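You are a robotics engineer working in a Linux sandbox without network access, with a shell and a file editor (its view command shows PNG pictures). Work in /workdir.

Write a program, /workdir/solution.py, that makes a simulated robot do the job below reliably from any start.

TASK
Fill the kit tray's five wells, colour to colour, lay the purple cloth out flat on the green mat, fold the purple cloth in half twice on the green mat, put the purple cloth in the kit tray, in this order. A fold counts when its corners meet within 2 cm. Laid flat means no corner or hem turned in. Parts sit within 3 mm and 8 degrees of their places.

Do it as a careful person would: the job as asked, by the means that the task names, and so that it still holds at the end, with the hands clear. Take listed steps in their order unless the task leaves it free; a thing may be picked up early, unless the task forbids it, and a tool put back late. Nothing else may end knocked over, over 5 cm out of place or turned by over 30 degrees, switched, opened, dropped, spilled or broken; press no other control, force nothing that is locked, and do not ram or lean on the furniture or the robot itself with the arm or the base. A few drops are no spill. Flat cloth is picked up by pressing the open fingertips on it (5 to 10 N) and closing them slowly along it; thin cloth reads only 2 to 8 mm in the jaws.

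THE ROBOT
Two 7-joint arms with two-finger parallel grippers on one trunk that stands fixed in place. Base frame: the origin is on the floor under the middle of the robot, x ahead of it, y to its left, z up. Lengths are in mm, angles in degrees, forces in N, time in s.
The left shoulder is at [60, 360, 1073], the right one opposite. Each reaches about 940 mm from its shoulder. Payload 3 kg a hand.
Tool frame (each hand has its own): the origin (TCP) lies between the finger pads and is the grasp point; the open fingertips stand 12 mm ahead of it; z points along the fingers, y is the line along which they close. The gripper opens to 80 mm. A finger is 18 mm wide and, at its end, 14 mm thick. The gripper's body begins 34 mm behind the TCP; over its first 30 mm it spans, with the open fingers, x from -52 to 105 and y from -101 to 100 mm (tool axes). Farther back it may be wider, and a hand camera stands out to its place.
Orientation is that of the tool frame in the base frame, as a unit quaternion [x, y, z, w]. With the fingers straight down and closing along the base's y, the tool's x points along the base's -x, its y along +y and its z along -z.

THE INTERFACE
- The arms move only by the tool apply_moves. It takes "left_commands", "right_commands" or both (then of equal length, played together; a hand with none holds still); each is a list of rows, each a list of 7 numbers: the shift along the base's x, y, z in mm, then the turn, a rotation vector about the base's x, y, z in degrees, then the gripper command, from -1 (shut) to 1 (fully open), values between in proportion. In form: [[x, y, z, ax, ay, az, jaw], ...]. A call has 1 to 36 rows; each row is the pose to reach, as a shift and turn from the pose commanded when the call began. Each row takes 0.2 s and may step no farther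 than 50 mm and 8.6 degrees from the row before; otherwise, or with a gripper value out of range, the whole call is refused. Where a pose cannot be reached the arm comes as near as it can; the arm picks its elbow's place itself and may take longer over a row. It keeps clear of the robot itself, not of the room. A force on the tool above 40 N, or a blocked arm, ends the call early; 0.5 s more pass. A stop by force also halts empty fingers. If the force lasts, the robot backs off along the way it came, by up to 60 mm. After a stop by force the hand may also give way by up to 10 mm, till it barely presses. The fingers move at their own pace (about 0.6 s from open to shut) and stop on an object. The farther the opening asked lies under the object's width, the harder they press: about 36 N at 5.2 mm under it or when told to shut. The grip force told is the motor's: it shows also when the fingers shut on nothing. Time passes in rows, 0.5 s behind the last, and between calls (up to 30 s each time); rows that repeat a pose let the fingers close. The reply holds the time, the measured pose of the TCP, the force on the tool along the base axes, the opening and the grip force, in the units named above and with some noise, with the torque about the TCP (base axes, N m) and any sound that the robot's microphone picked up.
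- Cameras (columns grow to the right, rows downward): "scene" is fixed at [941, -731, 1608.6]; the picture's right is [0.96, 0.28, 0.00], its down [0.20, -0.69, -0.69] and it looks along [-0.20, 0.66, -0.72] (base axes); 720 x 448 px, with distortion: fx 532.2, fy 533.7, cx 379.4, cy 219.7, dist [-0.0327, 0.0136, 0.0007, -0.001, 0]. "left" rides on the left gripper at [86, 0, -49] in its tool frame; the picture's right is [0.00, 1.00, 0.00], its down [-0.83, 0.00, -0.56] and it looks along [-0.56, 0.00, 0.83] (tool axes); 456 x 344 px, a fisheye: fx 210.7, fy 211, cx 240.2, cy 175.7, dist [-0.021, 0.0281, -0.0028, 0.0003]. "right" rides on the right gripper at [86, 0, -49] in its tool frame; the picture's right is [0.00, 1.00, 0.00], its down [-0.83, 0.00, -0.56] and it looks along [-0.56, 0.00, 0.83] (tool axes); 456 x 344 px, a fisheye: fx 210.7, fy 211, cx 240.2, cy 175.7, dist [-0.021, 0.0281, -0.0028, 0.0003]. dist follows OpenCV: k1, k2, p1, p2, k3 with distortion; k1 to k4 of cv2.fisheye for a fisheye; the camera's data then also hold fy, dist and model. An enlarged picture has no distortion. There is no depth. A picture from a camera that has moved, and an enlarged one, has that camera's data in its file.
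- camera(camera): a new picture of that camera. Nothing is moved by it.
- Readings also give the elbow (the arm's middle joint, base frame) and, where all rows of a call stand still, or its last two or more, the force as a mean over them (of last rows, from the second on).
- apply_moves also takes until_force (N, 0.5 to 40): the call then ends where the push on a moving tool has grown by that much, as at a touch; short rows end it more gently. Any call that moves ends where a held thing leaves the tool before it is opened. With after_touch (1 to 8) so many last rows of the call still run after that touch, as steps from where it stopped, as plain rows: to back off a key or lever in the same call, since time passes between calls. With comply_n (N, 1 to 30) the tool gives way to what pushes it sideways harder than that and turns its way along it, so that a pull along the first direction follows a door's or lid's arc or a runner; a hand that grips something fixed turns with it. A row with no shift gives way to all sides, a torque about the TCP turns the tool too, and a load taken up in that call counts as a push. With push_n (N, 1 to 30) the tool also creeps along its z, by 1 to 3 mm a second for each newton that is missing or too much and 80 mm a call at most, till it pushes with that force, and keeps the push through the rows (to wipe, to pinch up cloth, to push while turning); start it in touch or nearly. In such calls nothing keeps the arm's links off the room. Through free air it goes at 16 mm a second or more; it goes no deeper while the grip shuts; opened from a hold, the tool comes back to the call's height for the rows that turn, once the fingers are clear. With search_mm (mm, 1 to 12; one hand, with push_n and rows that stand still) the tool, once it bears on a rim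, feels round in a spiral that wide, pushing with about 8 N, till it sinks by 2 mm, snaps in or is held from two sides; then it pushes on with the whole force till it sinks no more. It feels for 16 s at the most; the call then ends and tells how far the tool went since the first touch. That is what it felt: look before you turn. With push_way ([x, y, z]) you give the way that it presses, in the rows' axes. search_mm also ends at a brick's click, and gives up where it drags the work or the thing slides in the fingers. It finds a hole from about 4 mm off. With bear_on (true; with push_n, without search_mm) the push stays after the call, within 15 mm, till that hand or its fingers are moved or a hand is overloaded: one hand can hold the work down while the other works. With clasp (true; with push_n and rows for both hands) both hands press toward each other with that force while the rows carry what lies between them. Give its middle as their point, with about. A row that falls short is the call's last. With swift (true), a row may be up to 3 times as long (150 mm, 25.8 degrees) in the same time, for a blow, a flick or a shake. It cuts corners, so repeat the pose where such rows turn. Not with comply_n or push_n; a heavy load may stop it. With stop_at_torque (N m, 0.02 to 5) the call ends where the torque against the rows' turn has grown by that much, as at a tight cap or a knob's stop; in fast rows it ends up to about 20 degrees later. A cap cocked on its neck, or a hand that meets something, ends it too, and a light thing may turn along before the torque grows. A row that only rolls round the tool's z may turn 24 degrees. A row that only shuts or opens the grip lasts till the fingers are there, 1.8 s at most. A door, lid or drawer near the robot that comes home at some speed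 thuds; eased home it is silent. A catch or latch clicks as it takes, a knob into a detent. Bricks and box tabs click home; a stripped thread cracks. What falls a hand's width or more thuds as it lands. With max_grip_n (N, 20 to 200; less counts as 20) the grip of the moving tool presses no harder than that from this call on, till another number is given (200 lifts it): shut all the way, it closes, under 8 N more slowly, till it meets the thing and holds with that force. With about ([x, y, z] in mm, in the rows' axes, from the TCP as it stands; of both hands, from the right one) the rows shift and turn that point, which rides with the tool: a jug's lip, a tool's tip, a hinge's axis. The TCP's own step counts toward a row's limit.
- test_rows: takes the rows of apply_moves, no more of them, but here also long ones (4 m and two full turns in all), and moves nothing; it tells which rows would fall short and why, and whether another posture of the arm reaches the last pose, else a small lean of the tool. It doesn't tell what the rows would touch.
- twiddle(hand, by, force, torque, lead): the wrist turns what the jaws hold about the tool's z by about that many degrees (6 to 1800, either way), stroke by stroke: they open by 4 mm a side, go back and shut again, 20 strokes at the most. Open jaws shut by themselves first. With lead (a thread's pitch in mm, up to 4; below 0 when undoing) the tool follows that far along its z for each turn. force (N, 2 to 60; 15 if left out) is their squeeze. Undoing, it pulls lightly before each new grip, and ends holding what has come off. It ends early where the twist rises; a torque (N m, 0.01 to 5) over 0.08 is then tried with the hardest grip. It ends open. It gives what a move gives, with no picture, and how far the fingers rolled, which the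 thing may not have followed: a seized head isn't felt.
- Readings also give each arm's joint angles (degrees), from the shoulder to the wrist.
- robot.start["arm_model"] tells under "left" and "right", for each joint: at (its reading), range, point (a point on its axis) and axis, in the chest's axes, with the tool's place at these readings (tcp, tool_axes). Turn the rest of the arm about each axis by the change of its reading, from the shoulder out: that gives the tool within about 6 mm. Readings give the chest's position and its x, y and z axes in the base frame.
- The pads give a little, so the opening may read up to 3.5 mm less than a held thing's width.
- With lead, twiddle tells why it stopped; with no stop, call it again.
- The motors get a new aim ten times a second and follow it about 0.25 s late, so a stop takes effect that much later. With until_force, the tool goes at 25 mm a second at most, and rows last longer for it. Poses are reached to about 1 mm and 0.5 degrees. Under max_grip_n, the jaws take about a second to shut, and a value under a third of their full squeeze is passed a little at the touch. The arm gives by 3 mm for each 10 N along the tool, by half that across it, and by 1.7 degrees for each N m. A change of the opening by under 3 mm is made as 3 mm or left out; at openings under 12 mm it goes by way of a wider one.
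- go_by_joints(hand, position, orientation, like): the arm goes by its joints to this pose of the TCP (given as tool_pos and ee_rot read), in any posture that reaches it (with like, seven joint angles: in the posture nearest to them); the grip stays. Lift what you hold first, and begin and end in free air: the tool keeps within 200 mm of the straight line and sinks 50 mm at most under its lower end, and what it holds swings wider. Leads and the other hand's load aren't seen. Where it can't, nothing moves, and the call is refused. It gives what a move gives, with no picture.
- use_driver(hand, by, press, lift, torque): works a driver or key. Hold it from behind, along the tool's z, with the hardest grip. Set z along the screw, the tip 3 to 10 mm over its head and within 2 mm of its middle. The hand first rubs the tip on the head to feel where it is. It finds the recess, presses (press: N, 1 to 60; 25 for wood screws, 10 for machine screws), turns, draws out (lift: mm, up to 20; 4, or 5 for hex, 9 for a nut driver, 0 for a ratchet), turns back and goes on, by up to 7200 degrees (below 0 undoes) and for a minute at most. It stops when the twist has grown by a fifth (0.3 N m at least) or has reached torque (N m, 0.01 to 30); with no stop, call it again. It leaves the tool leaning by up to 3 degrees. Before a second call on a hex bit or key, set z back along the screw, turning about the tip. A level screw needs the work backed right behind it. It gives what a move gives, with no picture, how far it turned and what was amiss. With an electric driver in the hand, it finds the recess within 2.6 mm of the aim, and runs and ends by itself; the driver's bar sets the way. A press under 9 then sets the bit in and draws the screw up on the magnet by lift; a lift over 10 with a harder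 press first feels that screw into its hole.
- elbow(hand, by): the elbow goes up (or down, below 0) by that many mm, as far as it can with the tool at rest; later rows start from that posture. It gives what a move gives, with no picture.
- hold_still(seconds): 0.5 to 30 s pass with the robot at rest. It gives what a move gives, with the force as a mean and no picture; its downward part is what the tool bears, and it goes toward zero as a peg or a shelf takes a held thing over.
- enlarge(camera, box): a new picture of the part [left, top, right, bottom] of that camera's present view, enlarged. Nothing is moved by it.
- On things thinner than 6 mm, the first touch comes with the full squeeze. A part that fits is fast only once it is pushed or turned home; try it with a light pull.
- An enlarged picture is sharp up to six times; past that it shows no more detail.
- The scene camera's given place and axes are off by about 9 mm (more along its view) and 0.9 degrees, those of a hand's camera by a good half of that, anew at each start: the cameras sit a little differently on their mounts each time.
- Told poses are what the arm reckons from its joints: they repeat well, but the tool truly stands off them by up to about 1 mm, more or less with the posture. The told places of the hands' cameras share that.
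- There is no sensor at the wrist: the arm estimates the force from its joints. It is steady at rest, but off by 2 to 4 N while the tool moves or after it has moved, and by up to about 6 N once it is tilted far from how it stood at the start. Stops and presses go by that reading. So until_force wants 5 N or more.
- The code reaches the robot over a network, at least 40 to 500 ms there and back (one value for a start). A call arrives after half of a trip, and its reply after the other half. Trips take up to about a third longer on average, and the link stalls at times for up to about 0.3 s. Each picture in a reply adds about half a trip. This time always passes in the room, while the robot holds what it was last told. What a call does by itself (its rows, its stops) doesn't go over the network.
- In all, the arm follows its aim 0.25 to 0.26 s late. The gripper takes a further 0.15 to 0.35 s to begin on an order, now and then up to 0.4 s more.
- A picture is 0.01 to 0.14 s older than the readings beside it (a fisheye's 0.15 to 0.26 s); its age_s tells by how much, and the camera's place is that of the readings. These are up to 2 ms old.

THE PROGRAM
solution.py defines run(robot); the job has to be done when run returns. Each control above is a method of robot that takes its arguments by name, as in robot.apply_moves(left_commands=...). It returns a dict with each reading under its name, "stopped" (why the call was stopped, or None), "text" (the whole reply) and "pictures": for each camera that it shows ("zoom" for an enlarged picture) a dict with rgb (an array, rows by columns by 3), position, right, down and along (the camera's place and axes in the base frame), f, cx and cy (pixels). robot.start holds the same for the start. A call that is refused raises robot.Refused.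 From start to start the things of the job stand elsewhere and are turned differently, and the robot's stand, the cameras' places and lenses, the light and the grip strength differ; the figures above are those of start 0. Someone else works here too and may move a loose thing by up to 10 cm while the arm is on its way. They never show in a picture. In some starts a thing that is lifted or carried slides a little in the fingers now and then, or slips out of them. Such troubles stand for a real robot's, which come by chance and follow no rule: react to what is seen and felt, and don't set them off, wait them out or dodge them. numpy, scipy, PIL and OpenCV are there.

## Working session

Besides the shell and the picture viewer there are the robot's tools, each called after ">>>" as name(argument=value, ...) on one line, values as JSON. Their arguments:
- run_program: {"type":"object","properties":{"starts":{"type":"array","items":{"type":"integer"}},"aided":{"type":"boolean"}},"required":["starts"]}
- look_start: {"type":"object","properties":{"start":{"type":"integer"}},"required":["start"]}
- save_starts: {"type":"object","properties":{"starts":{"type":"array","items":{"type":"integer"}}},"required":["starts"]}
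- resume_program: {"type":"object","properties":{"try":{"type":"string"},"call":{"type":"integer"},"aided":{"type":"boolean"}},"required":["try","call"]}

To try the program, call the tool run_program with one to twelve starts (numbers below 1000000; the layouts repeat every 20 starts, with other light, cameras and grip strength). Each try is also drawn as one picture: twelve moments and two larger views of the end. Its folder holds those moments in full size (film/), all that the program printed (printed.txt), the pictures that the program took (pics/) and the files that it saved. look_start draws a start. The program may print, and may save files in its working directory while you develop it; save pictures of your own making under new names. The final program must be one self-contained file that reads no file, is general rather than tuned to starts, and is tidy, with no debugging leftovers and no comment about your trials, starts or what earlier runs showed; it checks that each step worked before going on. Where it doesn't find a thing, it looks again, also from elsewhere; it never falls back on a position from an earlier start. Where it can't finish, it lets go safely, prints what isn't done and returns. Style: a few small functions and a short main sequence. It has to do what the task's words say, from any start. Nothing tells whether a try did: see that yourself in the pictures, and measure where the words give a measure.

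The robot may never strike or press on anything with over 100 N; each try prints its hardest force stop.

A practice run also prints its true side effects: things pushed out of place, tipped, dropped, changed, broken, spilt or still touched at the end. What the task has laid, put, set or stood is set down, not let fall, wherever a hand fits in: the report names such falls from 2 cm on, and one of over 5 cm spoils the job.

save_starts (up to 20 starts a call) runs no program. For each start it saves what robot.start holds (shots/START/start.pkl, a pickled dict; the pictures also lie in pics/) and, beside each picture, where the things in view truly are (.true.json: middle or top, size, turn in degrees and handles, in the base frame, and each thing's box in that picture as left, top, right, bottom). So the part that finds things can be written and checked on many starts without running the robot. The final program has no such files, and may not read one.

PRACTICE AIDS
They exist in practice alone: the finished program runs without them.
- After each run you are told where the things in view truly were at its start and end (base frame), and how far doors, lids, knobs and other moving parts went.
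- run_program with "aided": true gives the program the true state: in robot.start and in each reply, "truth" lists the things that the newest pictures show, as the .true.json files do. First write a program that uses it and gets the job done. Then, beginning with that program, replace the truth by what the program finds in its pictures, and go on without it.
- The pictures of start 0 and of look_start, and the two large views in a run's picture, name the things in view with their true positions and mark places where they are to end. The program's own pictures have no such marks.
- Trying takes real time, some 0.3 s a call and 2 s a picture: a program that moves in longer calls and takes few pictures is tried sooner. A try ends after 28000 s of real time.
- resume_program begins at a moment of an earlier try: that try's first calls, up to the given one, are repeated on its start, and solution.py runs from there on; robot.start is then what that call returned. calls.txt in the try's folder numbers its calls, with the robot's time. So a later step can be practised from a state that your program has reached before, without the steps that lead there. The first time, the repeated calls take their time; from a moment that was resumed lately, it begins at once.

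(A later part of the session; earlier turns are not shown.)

```bash
cd /workdir && ls && ls dev runs && cat dev/a_base.py
```

```text
dev
pics
runs
shots
solution.py
start0
dev:
a_base.py
b_parts.py
base.py
bot0.py
col.py
col2.py
dsheet.py
fit1.py
lib0.py
m0.png
m1.pkl
m1.png
m2.png
m3.png
m4.png
m_parts.py
mont.py
s.png
sheet.py
t1.py
tmp
tr.py
z_dev.py

runs:
002_start0
003_start8
004_start1
005_start20
005_start22
005_start24
005_start26
005_start27
005_start30
005_start33
005_start35
005_start36
005_start38
005_start39
005_start45
006_start0
006_start13
006_start16
006_start18
007_start0
007_start16
007_start18
"""Pack the cleaning kit: five parts into their wells, then the purple cloth laid flat, folded twice and put in."""
from collections import namedtuple

import cv2
import numpy as np
from scipy.ndimage import map_coordinates
from scipy.optimize import least_squares
from scipy.spatial.transform import Rotation

HANDS = ("left", "right")
UP = np.array([0.0, 0.0, 1.0])
CAMERA_AHEAD = {"left": 180.0, "right": -180.0}  # the roll that puts a hand's camera on its far side
LOOK_DOWN = 34.0                                 # the tilt at which that camera looks straight down


class Trouble(Exception):
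    """A step could not be done."""


# ---------------------------------------------------------------- geometry

def unit(v):
    v = np.asarray(v, float)
    return v / np.linalg.norm(v, axis=-1, keepdims=True)


def dist(a, b):
    return np.linalg.norm(np.asarray(a, float) - b, axis=-1)


def wrap(angle):
    return (angle + 180.0) % 360.0 - 180.0


def bearing(v):
    return float(np.degrees(np.arctan2(v[1], v[0])))


def toward(angle):
    return np.stack([np.cos(np.radians(angle)), np.sin(np.radians(angle))], -1)


def at_height(points, z):
    points = np.asarray(points, float)[..., :2]
    return np.concatenate([points, np.full(points.shape[:-1] + (1,), float(z))], -1)


def around(centre, radius):
    """Points on the ball of that radius, to frame a picture."""
    return np.asarray(centre, float) + radius * np.vstack([np.eye(3), -np.eye(3)])


def attitude(heading, tilt, roll):
    """Fingers down, leaning by tilt toward heading, rolled about their own axis."""
    return Rotation.from_euler("ZYZ", [heading, 180.0 - tilt, roll], degrees=True)


# ---------------------------------------------------------------- pictures

HUES = {"red": (-14, 13, 0.38), "orange": (11, 29, 0.55), "yellow": (34, 60, 0.56), "green": (90, 175, 0.2),
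        "blue": (198, 240, 0.27), "purple": (247, 310, 0.2)}  # hue from, hue to, least saturation
MAT_TINT = np.array([0.68, 1.0, 0.80])


class View:
    """A picture with its camera model; mount corrects the camera's told place, gain its colour cast."""

    def __init__(self, pic, mount, gain):
        self.pic, self.gain = pic, gain
        axes = np.array([pic["right"], pic["down"], pic["along"]], float).T
        self.origin = np.array(pic["position"], float) + axes @ mount[:3]
        self.axes = axes @ Rotation.from_rotvec(mount[3:], degrees=True).as_matrix()
        self.K = np.array([[pic["f"], 0, pic["cx"]], [0, pic.get("fy", pic["f"]), pic["cy"]], [0, 0, 1.0]])
        self.fisheye = pic.get("model") == "fisheye"
        self.lens = np.array(pic.get("dist", np.zeros(5)), float)
        self.size = np.array(np.shape(pic["rgb"])[1::-1])

    def on_plane(self, pixels, z):
        undistort = cv2.fisheye.undistortPoints if self.fisheye else cv2.undistortPoints
        flat = undistort(np.asarray(pixels, float).reshape(-1, 1, 2), self.K, self.lens).reshape(-1, 2)
        rays = np.c_[flat, np.ones(len(flat))] @ self.axes.T
        return self.origin + rays * (z - self.origin[2]) / np.minimum(rays[:, 2:], -1e-3)

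    def pixels(self, points):
        local = (np.asarray(points, float) - self.origin) @ self.axes
        flat = local[..., :2] / np.maximum(local[..., 2:], 1e-3)
        r = np.maximum(np.linalg.norm(flat, axis=-1, keepdims=True), 1e-9)
        if self.fisheye:
            a = np.arctan(r)
            flat = flat * a * (1 + sum(k * a ** (2 * i + 2) for i, k in enumerate(self.lens))) / r
        else:
            flat = flat * (1 + self.lens[0] * r ** 2 + self.lens[1] * r ** 4)
        return flat * np.diag(self.K)[:2] + self.K[:2, 2]

    def sample(self, image, points):
        """The values of image where those points show."""
        px = self.pixels(points)
        return map_coordinates(image.astype(np.float32), [px[..., 1], px[..., 0]], order=1)

    def colours(self, blur=0.8):
        rgb = np.asarray(self.pic["rgb"], np.float32) * np.float32(self.gain / 255)
        return cv2.GaussianBlur(rgb, (0, 0), blur) + 1e-3

    def mask(self, colour):
        """Where that colour shows; "mat" and "pot" are the bluer and the purer green."""
        rgb = self.colours(1.3 if colour in ("mat", "pot") else 0.8)
        hue, saturation, value = cv2.split(cv2.cvtColor(rgb, cv2.COLOR_RGB2HSV))
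        low, high, least = HUES.get(colour, HUES["green"])
        mask = ((hue - low) % 360 < high - low) & (saturation > least) & (saturation * value > 0.035)
        if colour in ("mat", "pot"):
            mask &= (rgb[..., 2] < 0.93 * MAT_TINT[2] * rgb[..., 1]) == (colour == "pot")
        return mask.astype(np.uint8)


def blobs(mask, least=20):
    """The connected patches of a mask, largest first."""
    count, labels, stats, _ = cv2.connectedComponentsWithStats(mask)
    order = sorted(range(1, count), key=lambda k: -stats[k, cv2.CC_STAT_AREA])
    return [(labels == k).astype(np.uint8) for k in order if stats[k, cv2.CC_STAT_AREA] >= least]


def rim_of(mask):
    contours = cv2.findContours(mask, cv2.RETR_EXTERNAL, cv2.CHAIN_APPROX_NONE)[0]
    return max(contours, key=len)[:, 0].astype(float)


# ---------------------------------------------------------------- the robot

class Rig:
    """The two arms and their cameras. A pose is [x, y, z, heading, tilt, roll, opening]."""

    def __init__(self, robot):
        self.robot, self.reading = robot, robot.start
        self.angles = {h: self.read_angles(h) for h in HANDS}
        self.opening = {h: float(self.reading[h + "_width"]) for h in HANDS}
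        self.mount = {h: np.zeros(6) for h in HANDS}
        self.gain = {h: np.ones(3) for h in HANDS}
        chest = np.array(self.reading["chest position"], float)
        self.shoulder = {h: chest + robot.start["arm_model"][h]["point"][0] for h in HANDS}
        self.lens = {h: self.in_tool_frame(h, robot.start["pictures"][h]) for h in HANDS}
        self.table = 740.0  # a first guess, measured along with the cameras' mounts

    def read_angles(self, hand):
        return np.array([bearing(-self.turn(hand).apply([1, 0, 0])), 0.0, 0.0])

    def in_tool_frame(self, hand, pic):
        back = self.turn(hand).inv()
        axes = {k: back.apply(np.array(pic[k], float)) for k in ("right", "down", "along")}
        return dict(pic, position=back.apply(pic["position"] - self.at(hand)), **axes)

    def at(self, hand):
        return np.array(self.reading[hand + "_tool_pos"], float)

    def turn(self, hand):
        return Rotation.from_quat(self.reading[hand + "_ee_rot"])

    def pose(self, hand):
        return np.r_[self.at(hand), self.angles[hand], self.opening[hand]]

    def width(self, hand):
        return self.reading[hand + "_width"]

    def radial(self, hand, point):
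        return bearing(np.asarray(point)[:2] - self.shoulder[hand][:2])

    def spare_reach(self, hand, pose):
        """How much farther the wrist could stretch from the shoulder at this pose."""
        along = attitude(*pose[3:6]).apply(UP)
        out = np.asarray(pose[:3], float) - 207 * along - self.shoulder[hand]
        return 716 - np.linalg.norm(out - 88 * unit(out - (out @ along) * along))

    def rows(self, hand, path):
        back = self.turn(hand).inv()
        return [np.r_[p[:3] - self.at(hand), (attitude(*p[3:6]) * back).as_rotvec(degrees=True),
                      np.clip(p[6] / 40 - 1, -1, 1)].tolist() for p in np.asarray(path, float)]

    def can_reach(self, hand, path):
        return "every row is in reach" in self.robot.test_rows(**{hand + "_commands": self.rows(hand, path)})["text"]

    def play(self, paths, **options):
        """Runs the hands through their rows of poses; tells why they stopped, if they did."""
        for first in range(0, len(next(iter(paths.values()))), 36):
            piece = {h: np.array(path[first:first + 36], float) for h, path in paths.items()}
            commands = {h + "_commands": self.rows(h, path) for h, path in piece.items()}
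            self.reading = self.robot.apply_moves(**commands, **options)
            for hand, path in piece.items():
                off = [(attitude(*p[3:6]) * self.turn(hand).inv()).magnitude() for p in path]
                last = path[np.argmin(off)] if self.reading["stopped"] else path[-1]
                self.angles[hand], self.opening[hand] = last[3:6], path[-1][6]
            if self.reading["stopped"]:
                break
        return self.reading["stopped"]

    def move(self, ways, step=45.0, rest=0, **options):
        """Takes each hand through its waypoints, easing in and out. What a waypoint leaves out stays as it was."""
        knots = {}
        for hand, way in ways.items():
            points = [self.pose(hand)]
            for point in way:
                points.append(np.r_[point, points[-1][len(point):]])
            knots[hand] = np.array(points)
        legs = [np.diff(points, axis=0) for points in knots.values()]
        cost = np.max([np.maximum(dist(d[:, :3], 0) / step, np.abs(d[:, 3:6]).sum(1) / 7.5) for d in legs], axis=0)
        clock = np.r_[0, np.cumsum(np.maximum(cost, 1e-3))]
        count = int(np.ceil(clock[-1]))
        pace = np.r_[1, 2, np.full(count - 2, 3), 2, 1] if count > 2 else np.ones(count)
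        times = np.r_[np.cumsum(pace) / pace.sum(), np.ones(rest)] * clock[-1]
        return self.play({h: np.array([np.interp(times, clock, column) for column in points.T]).T
                          for h, points in knots.items()}, **options)

    def go(self, hand, *way, **options):
        return self.move({hand: way}, **options)

    def jaws(self, hands, opening, rows=4, **options):
        return self.play({h: [np.r_[self.pose(h)[:6], opening]] * rows for h in hands}, **options)

    def view(self, hand, pic):
        return View(pic, self.mount[hand], self.gain[hand])

    def look(self, hand):
        return self.view(hand, self.robot.camera(camera=hand)["pictures"][hand])

    def zoom(self, hand, points):
        """An enlarged picture from the hand's camera that takes in those points."""
        lens, turn = self.lens[hand], self.turn(hand)
        axes = {k: turn.apply(lens[k]) for k in ("right", "down", "along")}
        whole = self.view(hand, dict(lens, position=self.at(hand) + turn.apply(lens["position"]), **axes))
        px = whole.pixels(np.reshape(points, (-1, 3)))
        low = np.clip(px.min(0) - 3, 0, whole.size - 30)
        high = np.clip(px.max(0) + 3, low + 30, whole.size)
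        reply = self.robot.enlarge(camera=hand, box=[int(v) for v in (*low, *high)])
        return self.view(hand, reply["pictures"]["zoom"])

    def eye_pose(self, hand, eye, heading, tilt=LOOK_DOWN):
        """The pose that brings the hand's camera to that place."""
        angles = [heading, tilt, CAMERA_AHEAD[hand]]
        return np.r_[eye - attitude(*angles).apply(self.lens[hand]["position"]), angles]

    def balance(self, hand):
        """Takes the colour cast out of a camera's pictures by the mat's green."""
        self.gain[hand] = np.ones(3)
        view = self.look(hand)
        green = view.colours()[view.mask("green") > 0]
        if len(green) > 2000:
            self.gain[hand] = MAT_TINT / np.median(green / green[:, 1:2], axis=0)
```

```bash
cd /workdir && cat dev/b_parts.py
```

```text
# ---------------------------------------------------------------- the tray

# A part is a solid of revolution. Its coloured pieces and its dark top are convex lists of (height, radius).
# It is gripped at the height grip with the hand leaning by tilt, and goes in after the parts named in after.
Part = namedtuple("Part", "colour side ring grip tilt after pieces top")
PARTS = [
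    Part("green", -14, 20.35, 40, 36, (), [[(0, 17.8), (31, 18.5), (45, 18.5), (46, 17.5)]], []),
    Part("orange", 75, 23.25, 46, 40, (), [[(0, 20), (25, 21), (48, 16), (59, 6)]], [(59, 5.6), (88, 2)]),
    Part("blue", 29, 17.3, 65, 36, ("green", "orange"),
         [[(0, 14.7), (28, 15.1), (68, 15.1), (74, 9.3)], [(74, 9.3), (100, 9.3)]], []),
    Part("red", -85, 10.35, 46, 30, (), [[(0, 7.6), (50, 7.7)]], [(50.5, 7.2), (66, 7.2)]),
    Part("yellow", -53, 13.35, 70, 32, ("green", "red"), [[(0, 10.5), (50, 10.5), (55, 8.7)]],
         [(55, 8.5), (76, 12), (83, 9)]),
]
FLOOR, RING, WALL = 4.0, 21.0, 26.0  # heights in the tray over the table


class Tray(namedtuple("Tray", "middle yaw")):
    """Its x runs from the cloth's compartment to the row of wells."""

    def place(self, x, y):
        return self.middle + np.multiply.outer(x, toward(self.yaw)) + np.multiply.outer(y, toward(self.yaw + 90))

    def well(self, part):
        return self.place(95.75, part.side)

    def walls(self):
        x, y = np.linspace(-128, 128, 33), np.linspace(-104, 104, 27)
        return np.vstack([self.place(x, 0 * x + s * 104) for s in (-1, 1)]
                         + [self.place(0 * y + s * 128, y) for s in (-1, 1)])


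def search_tray(view, z, low, high, grain=1.5):
    """Slides and turns the pattern of five coloured rings over that part of the table."""
    grid = np.stack(np.meshgrid(np.arange(low[0], high[0], grain), np.arange(low[1], high[1], grain)), -1)
    r = np.hypot(*np.mgrid[-20:21, -20:21]) * grain
    fits = []
    for part in PARTS:
        ring, beside = abs(r - part.ring) < 1.6, abs(abs(r - part.ring) - 5.5) < 1.0
        found = view.sample(view.mask(part.colour), at_height(grid, z))
        fit = cv2.filter2D(found, -1, np.float32(ring / ring.sum() - beside / beside.sum()))
        fits.append(cv2.dilate(np.maximum(fit, 0), np.ones((2, 2))))
    best = (0.0, None)
    for yaw in np.arange(-180.0, 180.0, 2.0):
        shifts = [np.c_[np.eye(2), -part.side * toward(yaw + 90) / grain] for part in PARTS]
        score = sum(cv2.warpAffine(fit, shift, fit.shape[::-1]) for fit, shift in zip(fits, shifts))
        if score.max() > max(best[0], 1.0):
            row = grid[np.unravel_index(score.argmax(), score.shape)]
            best = (score.max(), Tray(row - 95.75 * toward(yaw), yaw))
    return best[1]


def ring_centre(view, part, guess, z):
    """The middle of a well's ring near guess, or None where no whole ring shows."""
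    rgb, centre = view.colours(), np.array(guess, float)
    chroma = (rgb.max(2) - rgb.min(2)) * cv2.dilate(view.mask(part.colour), np.ones((5, 5)))
    spokes = toward(np.arange(0, 360, 7.5))
    for span in (7.0, 4.0, 3.0):
        radii = part.ring + np.linspace(-span, span, 41)
        weight = view.sample(chroma, at_height(centre + spokes[:, None] * radii[:, None], z))
        weight = np.maximum(weight - 0.5 * weight.max(1, keepdims=True), 0)
        seen = weight.max(1) > 0.015
        if seen.sum() < 30:
            return None
        ridge = centre + spokes[seen] * (weight[seen] @ radii / weight[seen].sum(1))[:, None]
        fit = least_squares(lambda p: dist(ridge, p[:2]) - p[2], [*centre, part.ring], loss="cauchy", f_scale=0.3)
        centre = fit.x[:2]
    return centre if np.sum(abs(fit.fun) < 0.4) > 28 and abs(fit.x[2] / part.ring - 1) < 0.15 else None


def frame_wells(rig, hand, tray):
    return rig.zoom(hand, at_height(tray.place(np.array([60, 60, 130, 130]), np.array([-110, 110] * 2)),
                                    rig.table + RING))


def find_tray(rig):
    """Looks for the tray from one place after another."""
    for eye in ([720, -160], [680, 40], [740, -380], [560, -160]):
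        rig.go("right", rig.eye_pose("right", np.r_[eye, rig.table + 340], rig.radial("right", eye)), rest=1)
        rig.balance("right")
        low, high = np.add(eye, [-200, -260]), np.add(eye, [300, 260])
        view = rig.zoom("right", at_height([low, high], rig.table))
        tray = search_tray(view, rig.table + RING, low, high)
        if tray:
            return tray
    raise Trouble("the kit tray was not found")


def calibrate(rig, hand, tray, poses):
    """Fits the camera's mount, the table's height and the tray's place to views of the rings from those poses."""
    shots = []
    for pose in poses:
        rig.go(hand, pose, rest=1)
        view, z = frame_wells(rig, hand, tray), rig.table + RING
        near = search_tray(view, z, tray.place(95.75, 0) - 130, tray.place(95.75, 0) + 130)
        rings = [(part, ring_centre(view, part, near.well(part), z)) for part in PARTS] if near else []
        rings = [(part, centre) for part, centre in rings if centre is not None]
        if len(rings) >= 4:
            shots.append((view.pic, [part for part, _ in rings], view.pixels(at_height([c for _, c in rings], z))))

    def misses(p):
        model = Tray(p[7:9], p[9])
        gaps = [View(pic, p[:6], 1).on_plane(px, p[6] + RING)[:, :2] - [model.well(part) for part in parts]
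                for pic, parts, px in shots]
        return np.r_[np.concatenate(gaps).ravel() / 0.3, p[:3] / 4, p[3:6] / 0.5]

    if len(shots) < 3:
        return None
    fit = least_squares(misses, np.r_[np.zeros(6), rig.table, tray.middle, tray.yaw])
    log("calib", hand, fit.x, np.abs(fit.fun[:-6]).max() * .3, len(shots))
    if np.abs(fit.fun[:-6]).max() > 5:
        return None
    rig.mount[hand], rig.table = fit.x[:6], fit.x[6]
    return Tray(fit.x[7:9], fit.x[9])


def measure_tray(rig):
    for _ in range(3):
        tray = find_tray(rig)
        row = at_height(tray.place(95.75, 0), rig.table)
        out = rig.radial("right", row)
        poses = [rig.eye_pose("right", row + np.r_[-back * toward(out + turn), height], out + turn, tilt)
                 for back, height, turn, tilt in ((70, 310, 0, 55), (45, 250, 40, 28), (25, 230, 0, 22),
                                                  (55, 230, -35, 44))]
        tray = calibrate(rig, "right", tray, poses)
        if tray:
            return tray
    raise Trouble("the tray's wells could not be measured")


# ---------------------------------------------------------------- seeing the parts

Stance = namedtuple("Stance", "foot axis")
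STANDING, LYING, HELD = (20, 20, 0.2, 0.1, 0.1, 0.1), (20, 20, 0.2, 0.1, 0.1, 30), (3, 3, 4, 3, 3, 0.1)


def skin(profile, stance, count=32):
    """Points on the circles of a profile."""
    side = unit(np.cross(stance.axis, [0.31, 0.57, 0.76]))
    spokes = toward(np.arange(count) * 360 / count) @ [side, np.cross(stance.axis, side)]
    return np.vstack([stance.foot + height * stance.axis + radius * spokes for height, radius in profile])


def whole_profile(part):
    return np.array(sum(part.pieces, []) + part.top, float)


def outside(view, profile, stance, px):
    """By how many pixels px lie outside the outline of a convex piece."""
    points = view.pixels(skin(profile, stance))
    hull = points[cv2.convexHull(np.float32(points), returnPoints=False)[:, 0]]
    normals = unit((np.roll(hull, -1, 0) - hull) @ [[0, -1], [1, 0]] + 1e-9)
    return (px @ normals.T - (hull * normals).sum(1)).max(1)


def outside_colour(view, part, stance, px):
    gap = np.min([outside(view, piece, stance, px) for piece in part.pieces], axis=0)
    hides = part.top and (view.origin - stance.foot) @ stance.axis > part.top[0][0]
    return np.maximum(gap, -outside(view, part.top, stance, px)) if hides else gap


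def part_mask(view, part):
    return cv2.morphologyEx(view.mask("pot" if part.colour == "green" else part.colour), cv2.MORPH_OPEN,
                            np.ones((3, 3)))


def fit_part(view, part, blob, guess, slack):
    """Fits a part's outline to a patch of its colour. slack: how far it may shift (mm) and turn (degrees)."""
    px, slack = rim_of(blob), np.array(slack, float)
    px = px[np.all((px > 1) & (px < view.size - 2), axis=1)]
    px = px[::max(1, len(px) // 200)]
    pivot = guess.foot + part.grip * guess.axis
    grain = (pivot - view.origin) @ view.axes[:, 2] / view.K[0, 0]

    def stance(p):
        axis = Rotation.from_rotvec(p[3:] * slack[3:], degrees=True).apply(guess.axis)
        return Stance(pivot + p[:3] * slack[:3] - part.grip * axis, axis)

    def misses(p, scale):
        gap = (outside_colour(view, part, stance(p), px) + 0.5) * grain / scale
        # Gloss and fingers eat into the patch, so a rim inside the outline counts for less.
        return np.r_[np.where(gap > 0, 1, -0.5) * np.sqrt(np.log1p(gap ** 2)), p]

    p = np.zeros(6)
    for scale in (4.0, 1.5, max(0.4, grain)):
        p = least_squares(misses, p, args=(scale,), max_nfev=15).x
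    return stance(p)


def agreement(view, part, patches, stance):
    """How well one of the patches fills the outline of a part with that stance, from 0 to 1."""
    box = view.pixels(skin(whole_profile(part), stance))
    low, high = np.clip([box.min(0), box.max(0) + 1], 0, view.size).astype(int)
    px = np.mgrid[low[0]:high[0], low[1]:high[1]].reshape(2, -1).T
    px = px[outside_colour(view, part, stance, px) < 0.5]
    shared = [int(patch[px[:, 1], px[:, 0]].sum()) for patch in patches]
    return max([both / (len(px) + int(patch.sum()) - both) for both, patch in zip(shared, patches)], default=0)


def likely_stances(view, part, patches, table):
    """How the part could stand or lie on the table to give one of these patches."""
    length, radius = np.max(sum(part.pieces, []), axis=0)
    for patch in patches:
        px = np.argwhere(patch)[:, ::-1]
        spots = view.on_plane(px, table + radius)
        if radius < 2 * dist(spots, spots.mean(0)).max() < 4 * length:
            foot = at_height(view.on_plane(px.mean(0), table + 0.6 * length)[0], table)
            yield fit_part(view, part, patch, Stance(foot, UP), STANDING)
            axis = np.linalg.svd(spots - spots.mean(0), full_matrices=False)[2][0]
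            for way in (axis, -axis):
                yield fit_part(view, part, patch, Stance(spots.mean(0) - way * length / 2, way), LYING)


def survey(rig, parts):
    """Where the loose parts are: a stance counts once it fits the pictures from two places."""
    seen, guesses, found = {p.colour: [] for p in parts}, {p.colour: [] for p in parts}, {}
    for eye, target in (([790, -110], [610, -160]), ([730, -330], [610, -170]), ([700, 60], [620, -120]),
                        ([600, -200], [770, -160]), ([620, 0], [770, -100]), ([560, -420], [720, -400]),
                        ([700, -560], [720, -380]), ([600, 60], [720, 120])):
        eye, target = np.r_[eye, rig.table + 270], np.r_[target, rig.table]
        heading = rig.radial("right", eye)
        lean = np.degrees(np.arctan2((target - eye)[:2] @ toward(heading), 270))
        rig.go("right", rig.eye_pose("right", eye, heading, np.clip(LOOK_DOWN + lean + 12, 8, 55)), rest=1)
        view = rig.zoom("right", [around(target + [0, y, 0], 100) for y in (-130, 0, 130)])
        for part in (part for part in parts if part.colour not in found):
            patches = blobs(part_mask(view, part))[:5]
            seen[part.colour].append((view, patches))
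            guesses[part.colour] += likely_stances(view, part, patches, rig.table)
            scores = [sorted([0] + [agreement(v, part, ps, guess) for v, ps in seen[part.colour]])[-2:]
                      for guess in guesses[part.colour]]
            best = max(zip(scores, guesses[part.colour]), key=lambda pair: np.prod(pair[0]), default=None)
            if len(seen[part.colour]) > 1: log("survey", part.colour, best)
            if best and best[0][0] > 0.45 and best[0][1] > 0.6:
                found[part.colour] = best[1]
        if len(found) == len(parts):
            break
    return found


def refit(rig, part, guess, slack):
    """A close look at a part that is thought to have that stance."""
    view = rig.zoom("right", [around(guess.foot + h * guess.axis, r + 12) for h, r in whole_profile(part)])
    wanted = np.zeros(view.size[::-1], np.uint8)
    cv2.fillConvexPoly(wanted, cv2.convexHull(np.int32(view.pixels(skin(whole_profile(part), guess)))), 1)
    blob = max(blobs(part_mask(view, part)), key=lambda b: np.sum(b & wanted), default=None)
    if blob is None or not np.any(blob & wanted):
        return guess, 0.0
    stance = fit_part(view, part, blob, guess, slack)
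    log("refit", part.colour, stance.foot - guess.foot, stance.axis, agreement(view, part, [blob], stance)); sketch(view, part, stance, blob)
    return stance, agreement(view, part, [blob], stance)


# ---------------------------------------------------------------- moving the parts

def solid_points(part, stance):
    heights, radii = whole_profile(part).T
    steps = np.linspace(0, heights[-1], 12)
    return skin(list(zip(steps, np.interp(steps, heights, radii))) + [(heights[-1], 0)], stance, 12)


def obstacles(rig, tray, stances, without):
    solids = [solid_points(part, stances[part.colour]) for part in PARTS
              if part.colour in stances and part is not without]
    return np.vstack(solids + [at_height(tray.walls(), rig.table + WALL)])


def clearance(pose, points):
    """The least gap between the hand at that pose and those points."""
    local = attitude(*pose[3:6]).inv().apply(points - pose[:3])
    local[:, 1] = abs(local[:, 1])
    gap = pose[6] / 2
    boxes = np.array([[[-9, gap, -10], [9, gap + 14, 12]], [[-11, gap, -34], [11, gap + 28, -10]],
                      [[-52, -1, -160], [105, 101, -34]]])
    over = np.maximum(boxes[:, :1] - local, local - boxes[:, 1:])
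    return np.min(dist(np.maximum(over, 0), 0) + np.minimum(over.max(-1), 0))


def best_grip(rig, point, tilt, opening, points):
    """The pose at that point whose heading keeps the hand clearest of the points, with its clearance."""
    out = rig.radial("right", point)
    poses = [np.r_[point, out + turn, tilt, CAMERA_AHEAD["right"], opening] for turn in range(-130, 61, 5)]
    poses = [pose for pose in poses if rig.spare_reach("right", pose) > 6]
    gaps = [min(clearance(pose + np.r_[0, 0, rise, 0, 0, 0, 0], points) for rise in (0, 15, 30, 50))
            for pose in poses]
    ranked = sorted(zip(poses, gaps), key=lambda found: 0.03 * abs(found[0][3] - out) - min(found[1], 12))
    for pose, gap in ranked[:8]:
        if rig.can_reach("right", [pose + np.r_[0, 0, 100, 0, 0, 0, 0], pose]):
            return pose, gap
    return None, -np.inf


def grip_width(part):
    heights, radii = whole_profile(part).T
    return 2 * np.interp(np.linspace(part.grip - 12, part.grip + 6, 7), heights, radii).max()


def pick_pose(rig, tray, stances, part):
    point = stances[part.colour].foot + part.grip * UP
    return best_grip(rig, point, part.tilt, grip_width(part) + 16, obstacles(rig, tray, stances, part))


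def pick(rig, part, stance, pose):
    """Grips a standing part and lifts it; tells whether it came along."""
    rig.go("right", np.r_[pose[:2] + 35 * toward(pose[3]), rig.table + 150, pose[3:6], 80], rest=1)
    seen, quality = refit(rig, part, stance, STANDING)
    if quality < 0.4 or dist(seen.foot, stance.foot) > 6:
        return False
    point = at_height(seen.foot, rig.table + part.grip)
    rig.go("right", np.r_[at_height(point, rig.table + 135), pose[3:]], point + 25 * UP, step=35)
    stopped = rig.go("right", point, step=12)
    if not stopped:
        rig.jaws(["right"], 0, rows=7, max_grip_n=25)
    held = not stopped and abs(rig.width("right") - grip_width(part)) < 7
    if not held:
        rig.jaws(["right"], pose[6])
    rig.go("right", point + 120 * UP, step=30)
    return held


def insert(rig, tray, part, pose):
    """Sets the held part into its well, by the seen places of its foot and of the ring; tells whether it sat down."""
    z = rig.table + RING
    well, foot = tray.well(part), -part.grip * UP
    before = at_height(well - 65 * toward(tray.yaw), z + 25) - foot
    rig.go("right", np.r_[at_height(before, rig.at("right")[2]), pose[3:6]])
    for _ in range(4):
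        rig.go("right", before, rest=1)
        held, quality = refit(rig, part, Stance(rig.at("right") - part.grip * UP, UP), HELD)
        if quality < 0.5 or rig.width("right") < 5:
            return False
        foot = held.foot - rig.at("right")
        ring = ring_centre(rig.zoom("right", around(at_height(well, z), 40)), part, well, z)
        log("ring", ring, well, "foot", foot, held.axis)
        if ring is None:
            return False
        rig.go("right", at_height(ring, z + 20) - foot, step=25)
        rig.go("right", at_height(ring, z + 5) - foot, step=10, rest=1)
        rig.go("right", at_height(ring, rig.table + FLOOR - 6) - foot, step=5, until_force=7)
        depth = z - (rig.at("right") + foot)[2]
        log("depth", depth)
        if depth > 10:
            rig.jaws(["right"], rig.width("right") + 9)
            rig.go("right", rig.at("right") + np.r_[-30 * toward(pose[3]), 50], rig.at("right") + [-40, 0, 110], step=25)
            return True
        rig.go("right", at_height(ring, z + 25) - foot, step=15)
    return False


def fill_wells(rig):
    tray = measure_tray(rig)
    seated = {}
    for _ in range(12):
        todo = [part for part in PARTS if part.colour not in seated]
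        if not todo:
            return tray
        stances = {**survey(rig, todo), **seated}
        ready = [part for part in todo if part.colour in stances and all(c in seated for c in part.after)]
        plans = []
        for part in ready:
            plans.append((part, *pick_pose(rig, tray, stances, part)))
            if plans[-1][2] > 4:
                break
        part, pose, gap = max(plans, key=lambda plan: plan[2])
        home = Stance(at_height(tray.well(part), rig.table + FLOOR), UP)
        put, put_gap = best_grip(rig, home.foot + part.grip * UP, part.tilt, grip_width(part) + 9,
                                 obstacles(rig, tray, stances, part))
        log("plan", part.colour, pose, gap, put, put_gap)
        if pick(rig, part, stances[part.colour], pose) and insert(rig, tray, part, put):
            seated[part.colour] = home
    raise Trouble("the wells are not all filled")
```

```bash
cd /workdir && cat dev/z_dev.py dev/m_parts.py dev/dsheet.py dev/sheet.py
```

```text
# ---- dev only
import time, pickle
np.set_printoptions(precision=2, suppress=True, linewidth=220)
_L = open("log.txt", "w", buffering=1); _N = [0]; _T = {}
def log(*a):
    print(*[round(float(v), 2) if isinstance(v, (float, np.floating)) else v for v in a], file=_L)
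def save(name, rgb):
    _N[0] += 1; cv2.imwrite(f"d{_N[0]:03d}_{name}.jpg", np.ascontiguousarray(rgb[..., ::-1])); log("saved", f"d{_N[0]:03d}_{name}")
def sketch(view, part, stance, blob):
    im = np.array(view.pic["rgb"]).copy()
    for p in rim_of(blob).astype(int): im[p[1], p[0]] = (255, 0, 255)
    for pr in part.pieces + ([part.top] if part.top else []):
        cv2.polylines(im, [cv2.convexHull(np.int32(view.pixels(skin(pr, stance)) * 16))], True, (255, 255, 255), 1, cv2.LINE_AA, 4)
    save(part.colour, im)
class Spy:
    def __init__(s, robot): s.r = robot; s.start = robot.start; s.Refused = robot.Refused; s.n = 0
    def __getattr__(s, name):
        def call(**kw):
            t = time.time(); r = getattr(s.r, name)(**kw); s.n += 1
            for th in r.get("truth", []) or []: _T[th["name"] + ("_top" if "top" in th else "")] = th
            if "t" in r:
                hs = [h for h in HANDS if h + "_commands" in kw] or HANDS
                extra = [k for k in r if k not in s.start and "joints allow" not in k and "mean force" not in k and k != "truth"]
                log(f"#{s.n} t={r['t']} ({time.time()-t:.0f}s) {name}", {k: v for k, v in kw.items() if "commands" not in k} or "",
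                    *[f"{h[0]}:{r[h+'_tool_pos']} F{r[h+'_force']} w{r[h+'_width']} g{r[h+'_finger_force']}" for h in hs], (r["stopped"] or "")[:90], {k: r[k] for k in extra} or "")
            elif name == "test_rows":
                if "every row" not in r["text"]: log(f"#{s.n}", r["text"][:200])
            return r
        return call
def truth():
    t = _T.get("purple cloth")
    if t: log("TRUTH", np.array(t["own_corners"]).astype(int).tolist(), t["top_z"], t["lies_open"])
    return t
def run(robot):
    rig = Rig(Spy(robot))
    rig.move({"right": [[590,-200,1030,10,34,-180,80]], "left": [[500,380,1060,0,34,180,80]]})
    try: tray = fill_wells(rig)
    except Trouble as e: print(e); return
    rig.go("right", [700,-130,930,15,50,-180], rest=1)
    frame_wells(rig, "right", tray)
    rig.go("right", [650,-250,1000,10,34,-180,80], rest=1)
import sys,glob,cv2,numpy as np,os
run,cols,h=sys.argv[1],int(sys.argv[2]),int(sys.argv[3])
fs=sorted(glob.glob(f'runs/{run}*/d[0-9]*.jpg'))
if len(sys.argv)>4:
    s=sys.argv[4]
    if ':' in s: a,b=map(int,s.split(':')); fs=[f for f in fs if a<=int(os.path.basename(f)[1:4])<=b]
    elif s[0].isdigit(): fs=[f for f in fs if int(os.path.basename(f)[1:4]) in map(int,s.split(','))]
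    else: fs=[f for f in fs if any(k in os.path.basename(f) for k in s.split(','))]
ims=[]
for f in fs:
    im=cv2.imread(f); k=h/max(im.shape[:2]); im=cv2.resize(im,None,fx=k,fy=k,interpolation=cv2.INTER_AREA)
    im=(255*(im/255.)**0.8).astype(np.uint8)
    c=np.zeros((h,h,3),np.uint8); c[:min(h,im.shape[0]),:min(h,im.shape[1])]=im[:h,:h]
    cv2.putText(c,f.split('start')[1].split('/')[0]+' '+os.path.basename(f)[:-4],(3,12),0,0.42,(0,255,255),1); ims.append(c)
while len(ims)%cols: ims.append(np.zeros_like(ims[0]))
cv2.imwrite('dev/s.png',np.vstack([np.hstack(ims[i:i+cols]) for i in range(0,len(ims),cols)]))
print(len(fs))
import sys,glob,cv2,numpy as np,os
# sheet.py run out cols h [filter...]
run,out,cols,h=sys.argv[1],sys.argv[2],int(sys.argv[3]),int(sys.argv[4])
fs=sorted(glob.glob(f'runs/{run}*/pics/*.png'))
fs=[f for f in fs if not os.path.basename(f).startswith('000')]
if len(sys.argv)>5:
    sel=sys.argv[5]
    if ':' in sel:
        a,b=map(int,sel.split(':')); fs=[f for f in fs if a<=int(os.path.basename(f).split('_')[0])<=b]
    else:
        s=set(map(int,sel.split(','))); fs=[f for f in fs if int(os.path.basename(f).split('_')[0]) in s]
ims=[]
for f in fs:
    im=cv2.imread(f); w=int(h*4/3); k=min(h/im.shape[0],w/im.shape[1]); im=cv2.resize(im,None,fx=k,fy=k,interpolation=cv2.INTER_AREA)
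    c=np.zeros((h,w,3),np.uint8); c[:min(h,im.shape[0]),:min(w,im.shape[1])]=im[:h,:w]
    cv2.putText(c,os.path.basename(f)[:-4],(3,14),0,0.5,(0,255,255),1); ims.append(c)
while len(ims)%cols: ims.append(np.zeros_like(ims[0]))
cv2.imwrite(out,np.vstack([np.hstack(ims[i:i+cols]) for i in range(0,len(ims),cols)]))
print(len(fs))
```

```bash
cd /workdir && python3 dev/dsheet.py 007_start1 5 300 && grep -n "refit\|ring\|depth\|plan" runs/007_start16/log.txt runs/007_start18/log.txt | cut -c1-220
```

```text
27
runs/007_start16/log.txt:23:plan green [ 599.38   -1.24  780.16  -51.36   36.   -180.     53.  ] 12.49 [ 871.55 -125.38  784.16   16.13   36.   -180.     46.  ] 15.0
runs/007_start16/log.txt:25:refit green [-0.44 -0.31 -0.07] [-0. -0.  1.] 0.87
runs/007_start16/log.txt:33:refit green [-1.68 -1.65 -1.86] [ 0.01 -0.    1.  ] 0.98
runs/007_start16/log.txt:35:ring [ 871.34 -125.22] [ 871.55 -125.38] foot [ -1.68  -1.65 -41.86] [ 0.01 -0.    1.  ]
runs/007_start16/log.txt:39:depth 19.23
runs/007_start16/log.txt:50:plan orange [ 670.27 -317.55  786.24   23.99   40.   -180.     54.09] 12.77 [ 871.71  -36.38  790.16   11.75   40.   -180.     47.09] 9.35
runs/007_start16/log.txt:52:refit orange [1.03 0.89 0.52] [-0. -0.  1.] 0.97
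runs/007_start16/log.txt:60:refit orange [ 2.72 -2.01 13.4 ] [0.02 0.01 1.  ] 0.76
runs/007_start16/log.txt:62:ring [871.53 -36.47] [871.71 -36.38] foot [  2.72  -2.01 -32.6 ] [0.02 0.01 1.  ]
runs/007_start16/log.txt:66:depth 4.36
runs/007_start16/log.txt:69:refit orange [ 2.22 -2.14 14.23] [0.04 0.01 1.  ] 0.76
runs/007_start16/log.txt:71:ring [870.09 -36.07] [871.71 -36.38] foot [  2.22  -2.14 -31.77] [0.04 0.01 1.  ]
runs/007_start16/log.txt:75:depth 3.73
runs/007_start16/log.txt:78:refit orange [ 2.22 -3.46 12.35] [0.03 0.06 1.  ] 0.77
runs/007_start16/log.txt:80:ring [869.08 -36.16] [871.71 -36.38] foot [  2.22  -3.46 -33.65] [0.03 0.06 1.  ]
runs/007_start16/log.txt:84:depth 5.11
runs/007_start16/log.txt:87:refit orange [ 2.   -2.12 13.59] [0.02 0.01 1.  ] 0.75
runs/007_start16/log.txt:89:ring [868.47 -35.13] [871.71 -36.38] foot [  2.    -2.12 -32.41] [0.02 0.01 1.  ]
runs/007_start16/log.txt:93:depth 4.17
runs/007_start16/log.txt:118:plan red [ 611.41  -55.41  786.16 -101.07   30.   -180.     31.4 ] 8.63 [ 871.42 -196.38  790.16   16.41   30.   -180.     24.4 ] 9.71
runs/007_start16/log.txt:137:plan orange [ 577.43  -52.15  807.31  -74.24   40.   -180.     54.09] 13.11 [ 871.71  -36.38  790.16   11.75   40.   -180.     47.09] 9.35
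runs/007_start16/log.txt:139:refit orange [-2.68  0.27  0.55] [ 0.8 -0.6 -0. ] 0.97
runs/007_start16/log.txt:162:plan orange [ 606.55  -98.03  807.21 -104.38   40.   -180.     54.09] -3.82 [ 871.71  -36.38  790.16   11.75   40.   -180.     47.09] 9.35
runs/007_start16/log.txt:164:refit orange [ 4.31 -3.64  0.26] [-0.72  0.69 -0.  ] 0.85
runs/007_start16/log.txt:187:plan orange [ 609.91  -95.48  807.28 -104.3    40.   -180.     54.09] -1.67 [ 871.71  -36.38  790.16   11.75   40.   -180.     47.09] 9.35
runs/007_start16/log.txt:189:refit orange [ 3.79 -2.63  0.25] [-0.81  0.58 -0.  ] 0.82
runs/007_start16/log.txt:207:plan orange [ 573.89  -70.92  807.28  -95.63   40.   -180.     54.09] 12.42 [ 871.71  -36.38  790.16   11.75   40.   -180.     47.09] 9.35
runs/007_start16/log.txt:209:refit orange [-2.18  3.05  0.34] [ 0.81 -0.59  0.  ] 0.89
runs/007_start16/log.txt:230:plan orange [ 569.54  -88.22  807.26 -101.91   40.   -180.     54.09] 14.09 [ 871.71  -36.38  790.16   11.75   40.   -180.     47.09] 9.35
runs/007_start16/log.txt:232:refit orange [-2.25  1.69  0.53] [ 0.83 -0.55  0.  ] 0.96
runs/007_start16/log.txt:253:plan orange [ 559.93 -107.58  807.3  -103.2    40.   -180.     54.09] 6.39 [ 871.71  -36.38  790.16   11.75   40.   -180.     47.09] 9.35
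runs/007_start16/log.txt:255:refit orange [-2.37  1.34  0.46] [ 0.85 -0.53  0.  ] 0.95
runs/007_start16/log.txt:284:plan orange [ 534.71 -134.8   807.24   25.39   40.   -180.     54.09] 22.87 [ 871.71  -36.38  790.16   11.75   40.   -180.     47.09] 9.35
runs/007_start16/log.txt:286:refit orange [-0.81 -0.92  0.63] [ 0.99  0.13 -0.  ] 0.98
runs/007_start16/log.txt:315:plan orange [ 582.2  -120.81  807.23    4.62   40.   -180.     54.09] 13.12 [ 871.71  -36.38  790.16   11.75   40.   -180.     47.09] 9.35
runs/007_start16/log.txt:317:refit orange [-0.98  2.25  0.67] [-0.58 -0.81 -0.  ] 0.94
runs/007_start16/log.txt:346:plan orange [ 563.4  -111.55  807.29   11.28   40.   -180.     54.09] 17.78 [ 871.71  -36.38  790.16   11.75   40.   -180.     47.09] 9.35
runs/007_start16/log.txt:348:refit orange [-1.31  0.28  0.84] [-0.34 -0.94 -0.  ] 0.97
runs/007_start18/log.txt:18:plan green [ 587.78   -0.08  781.49  -30.7    36.   -180.     53.  ] 14.15 [ 871.93 -123.55  785.53   16.24   36.   -180.     46.  ] 15.03
runs/007_start18/log.txt:20:refit green [-0.66 -0.51 -0.14] [ 0. -0.  1.] 0.85
runs/007_start18/log.txt:28:refit green [-1.07  0.58 -1.07] [0.01 0.01 1.  ] 0.97
runs/007_start18/log.txt:30:ring [ 871.82 -123.31] [ 871.93 -123.55] foot [ -1.07   0.58 -41.07] [0.01 0.01 1.  ]
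runs/007_start18/log.txt:34:depth 18.3
runs/007_start18/log.txt:45:plan orange [ 628.16 -332.4   787.58    2.78   40.   -180.     54.09] 25.1 [ 872.38  -34.55  791.53    6.83   40.   -180.     47.09] 9.52
runs/007_start18/log.txt:47:refit orange [ 1.65 -0.17  0.45] [-0. -0.  1.] 0.98
runs/007_start18/log.txt:55:refit orange [0.68 0.19 1.63] [-0.01  0.01  1.  ] 0.95
runs/007_start18/log.txt:57:ring [871.72 -34.45] [872.38 -34.55] foot [  0.68   0.19 -44.37] [-0.01  0.01  1.  ]
runs/007_start18/log.txt:61:depth 14.9
runs/007_start18/log.txt:71:plan blue [ 605.01  -91.54  806.46  -38.77   36.   -180.     46.2 ] 8.82 [ 872.14  -80.55  810.53   48.99   36.   -180.     39.2 ] 12.85
runs/007_start18/log.txt:73:refit blue [-3.04 -1.45 -0.1 ] [ 0. -0.  1.] 0.92
runs/007_start18/log.txt:81:refit blue [0.5  1.39 0.66] [0.   0.01 1.  ] 0.97
runs/007_start18/log.txt:83:ring [871.26 -80.3 ] [872.14 -80.55] foot [  0.5    1.39 -64.34] [0.   0.01 1.  ]
runs/007_start18/log.txt:87:depth 16.47
runs/007_start18/log.txt:102:plan red [ 560.6   -90.39  787.52    3.31   30.   -180.     31.4 ] 15.37 [ 871.57 -194.55  791.53   36.52   30.   -180.     24.4 ] 9.58
runs/007_start18/log.txt:104:refit red [ 0.79 -2.29  0.03] [ 0. -0.  1.] 0.66
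runs/007_start18/log.txt:112:refit red [2.06 2.2  8.92] [0.01 0.01 1.  ] 0.9
runs/007_start18/log.txt:114:ring [ 871.63 -194.43] [ 871.57 -194.55] foot [  2.06   2.2  -37.08] [0.01 0.01 1.  ]
runs/007_start18/log.txt:118:depth -9.69
runs/007_start18/log.txt:121:refit red [1.3  1.78 8.71] [0.02 0.02 1.  ] 0.9
runs/007_start18/log.txt:123:ring [ 871.59 -194.44] [ 871.57 -194.55] foot [  1.3    1.78 -37.29] [0.02 0.02 1.  ]
runs/007_start18/log.txt:127:depth 8.52
runs/007_start18/log.txt:130:refit red [0.68 1.82 7.64] [0.03 0.02 1.  ] 0.9
runs/007_start18/log.txt:132:ring [ 869.77 -195.51] [ 871.57 -194.55] foot [  0.68   1.82 -38.36] [0.03 0.02 1.  ]
runs/007_start18/log.txt:136:depth -8.11
runs/007_start18/log.txt:139:refit red [0.94 1.6  7.8 ] [0.02 0.02 1.  ] 0.91
runs/007_start18/log.txt:141:ring [ 869.45 -195.29] [ 871.57 -194.55] foot [  0.94   1.6  -38.2 ] [0.02 0.02 1.  ]
runs/007_start18/log.txt:145:depth -8.17
```

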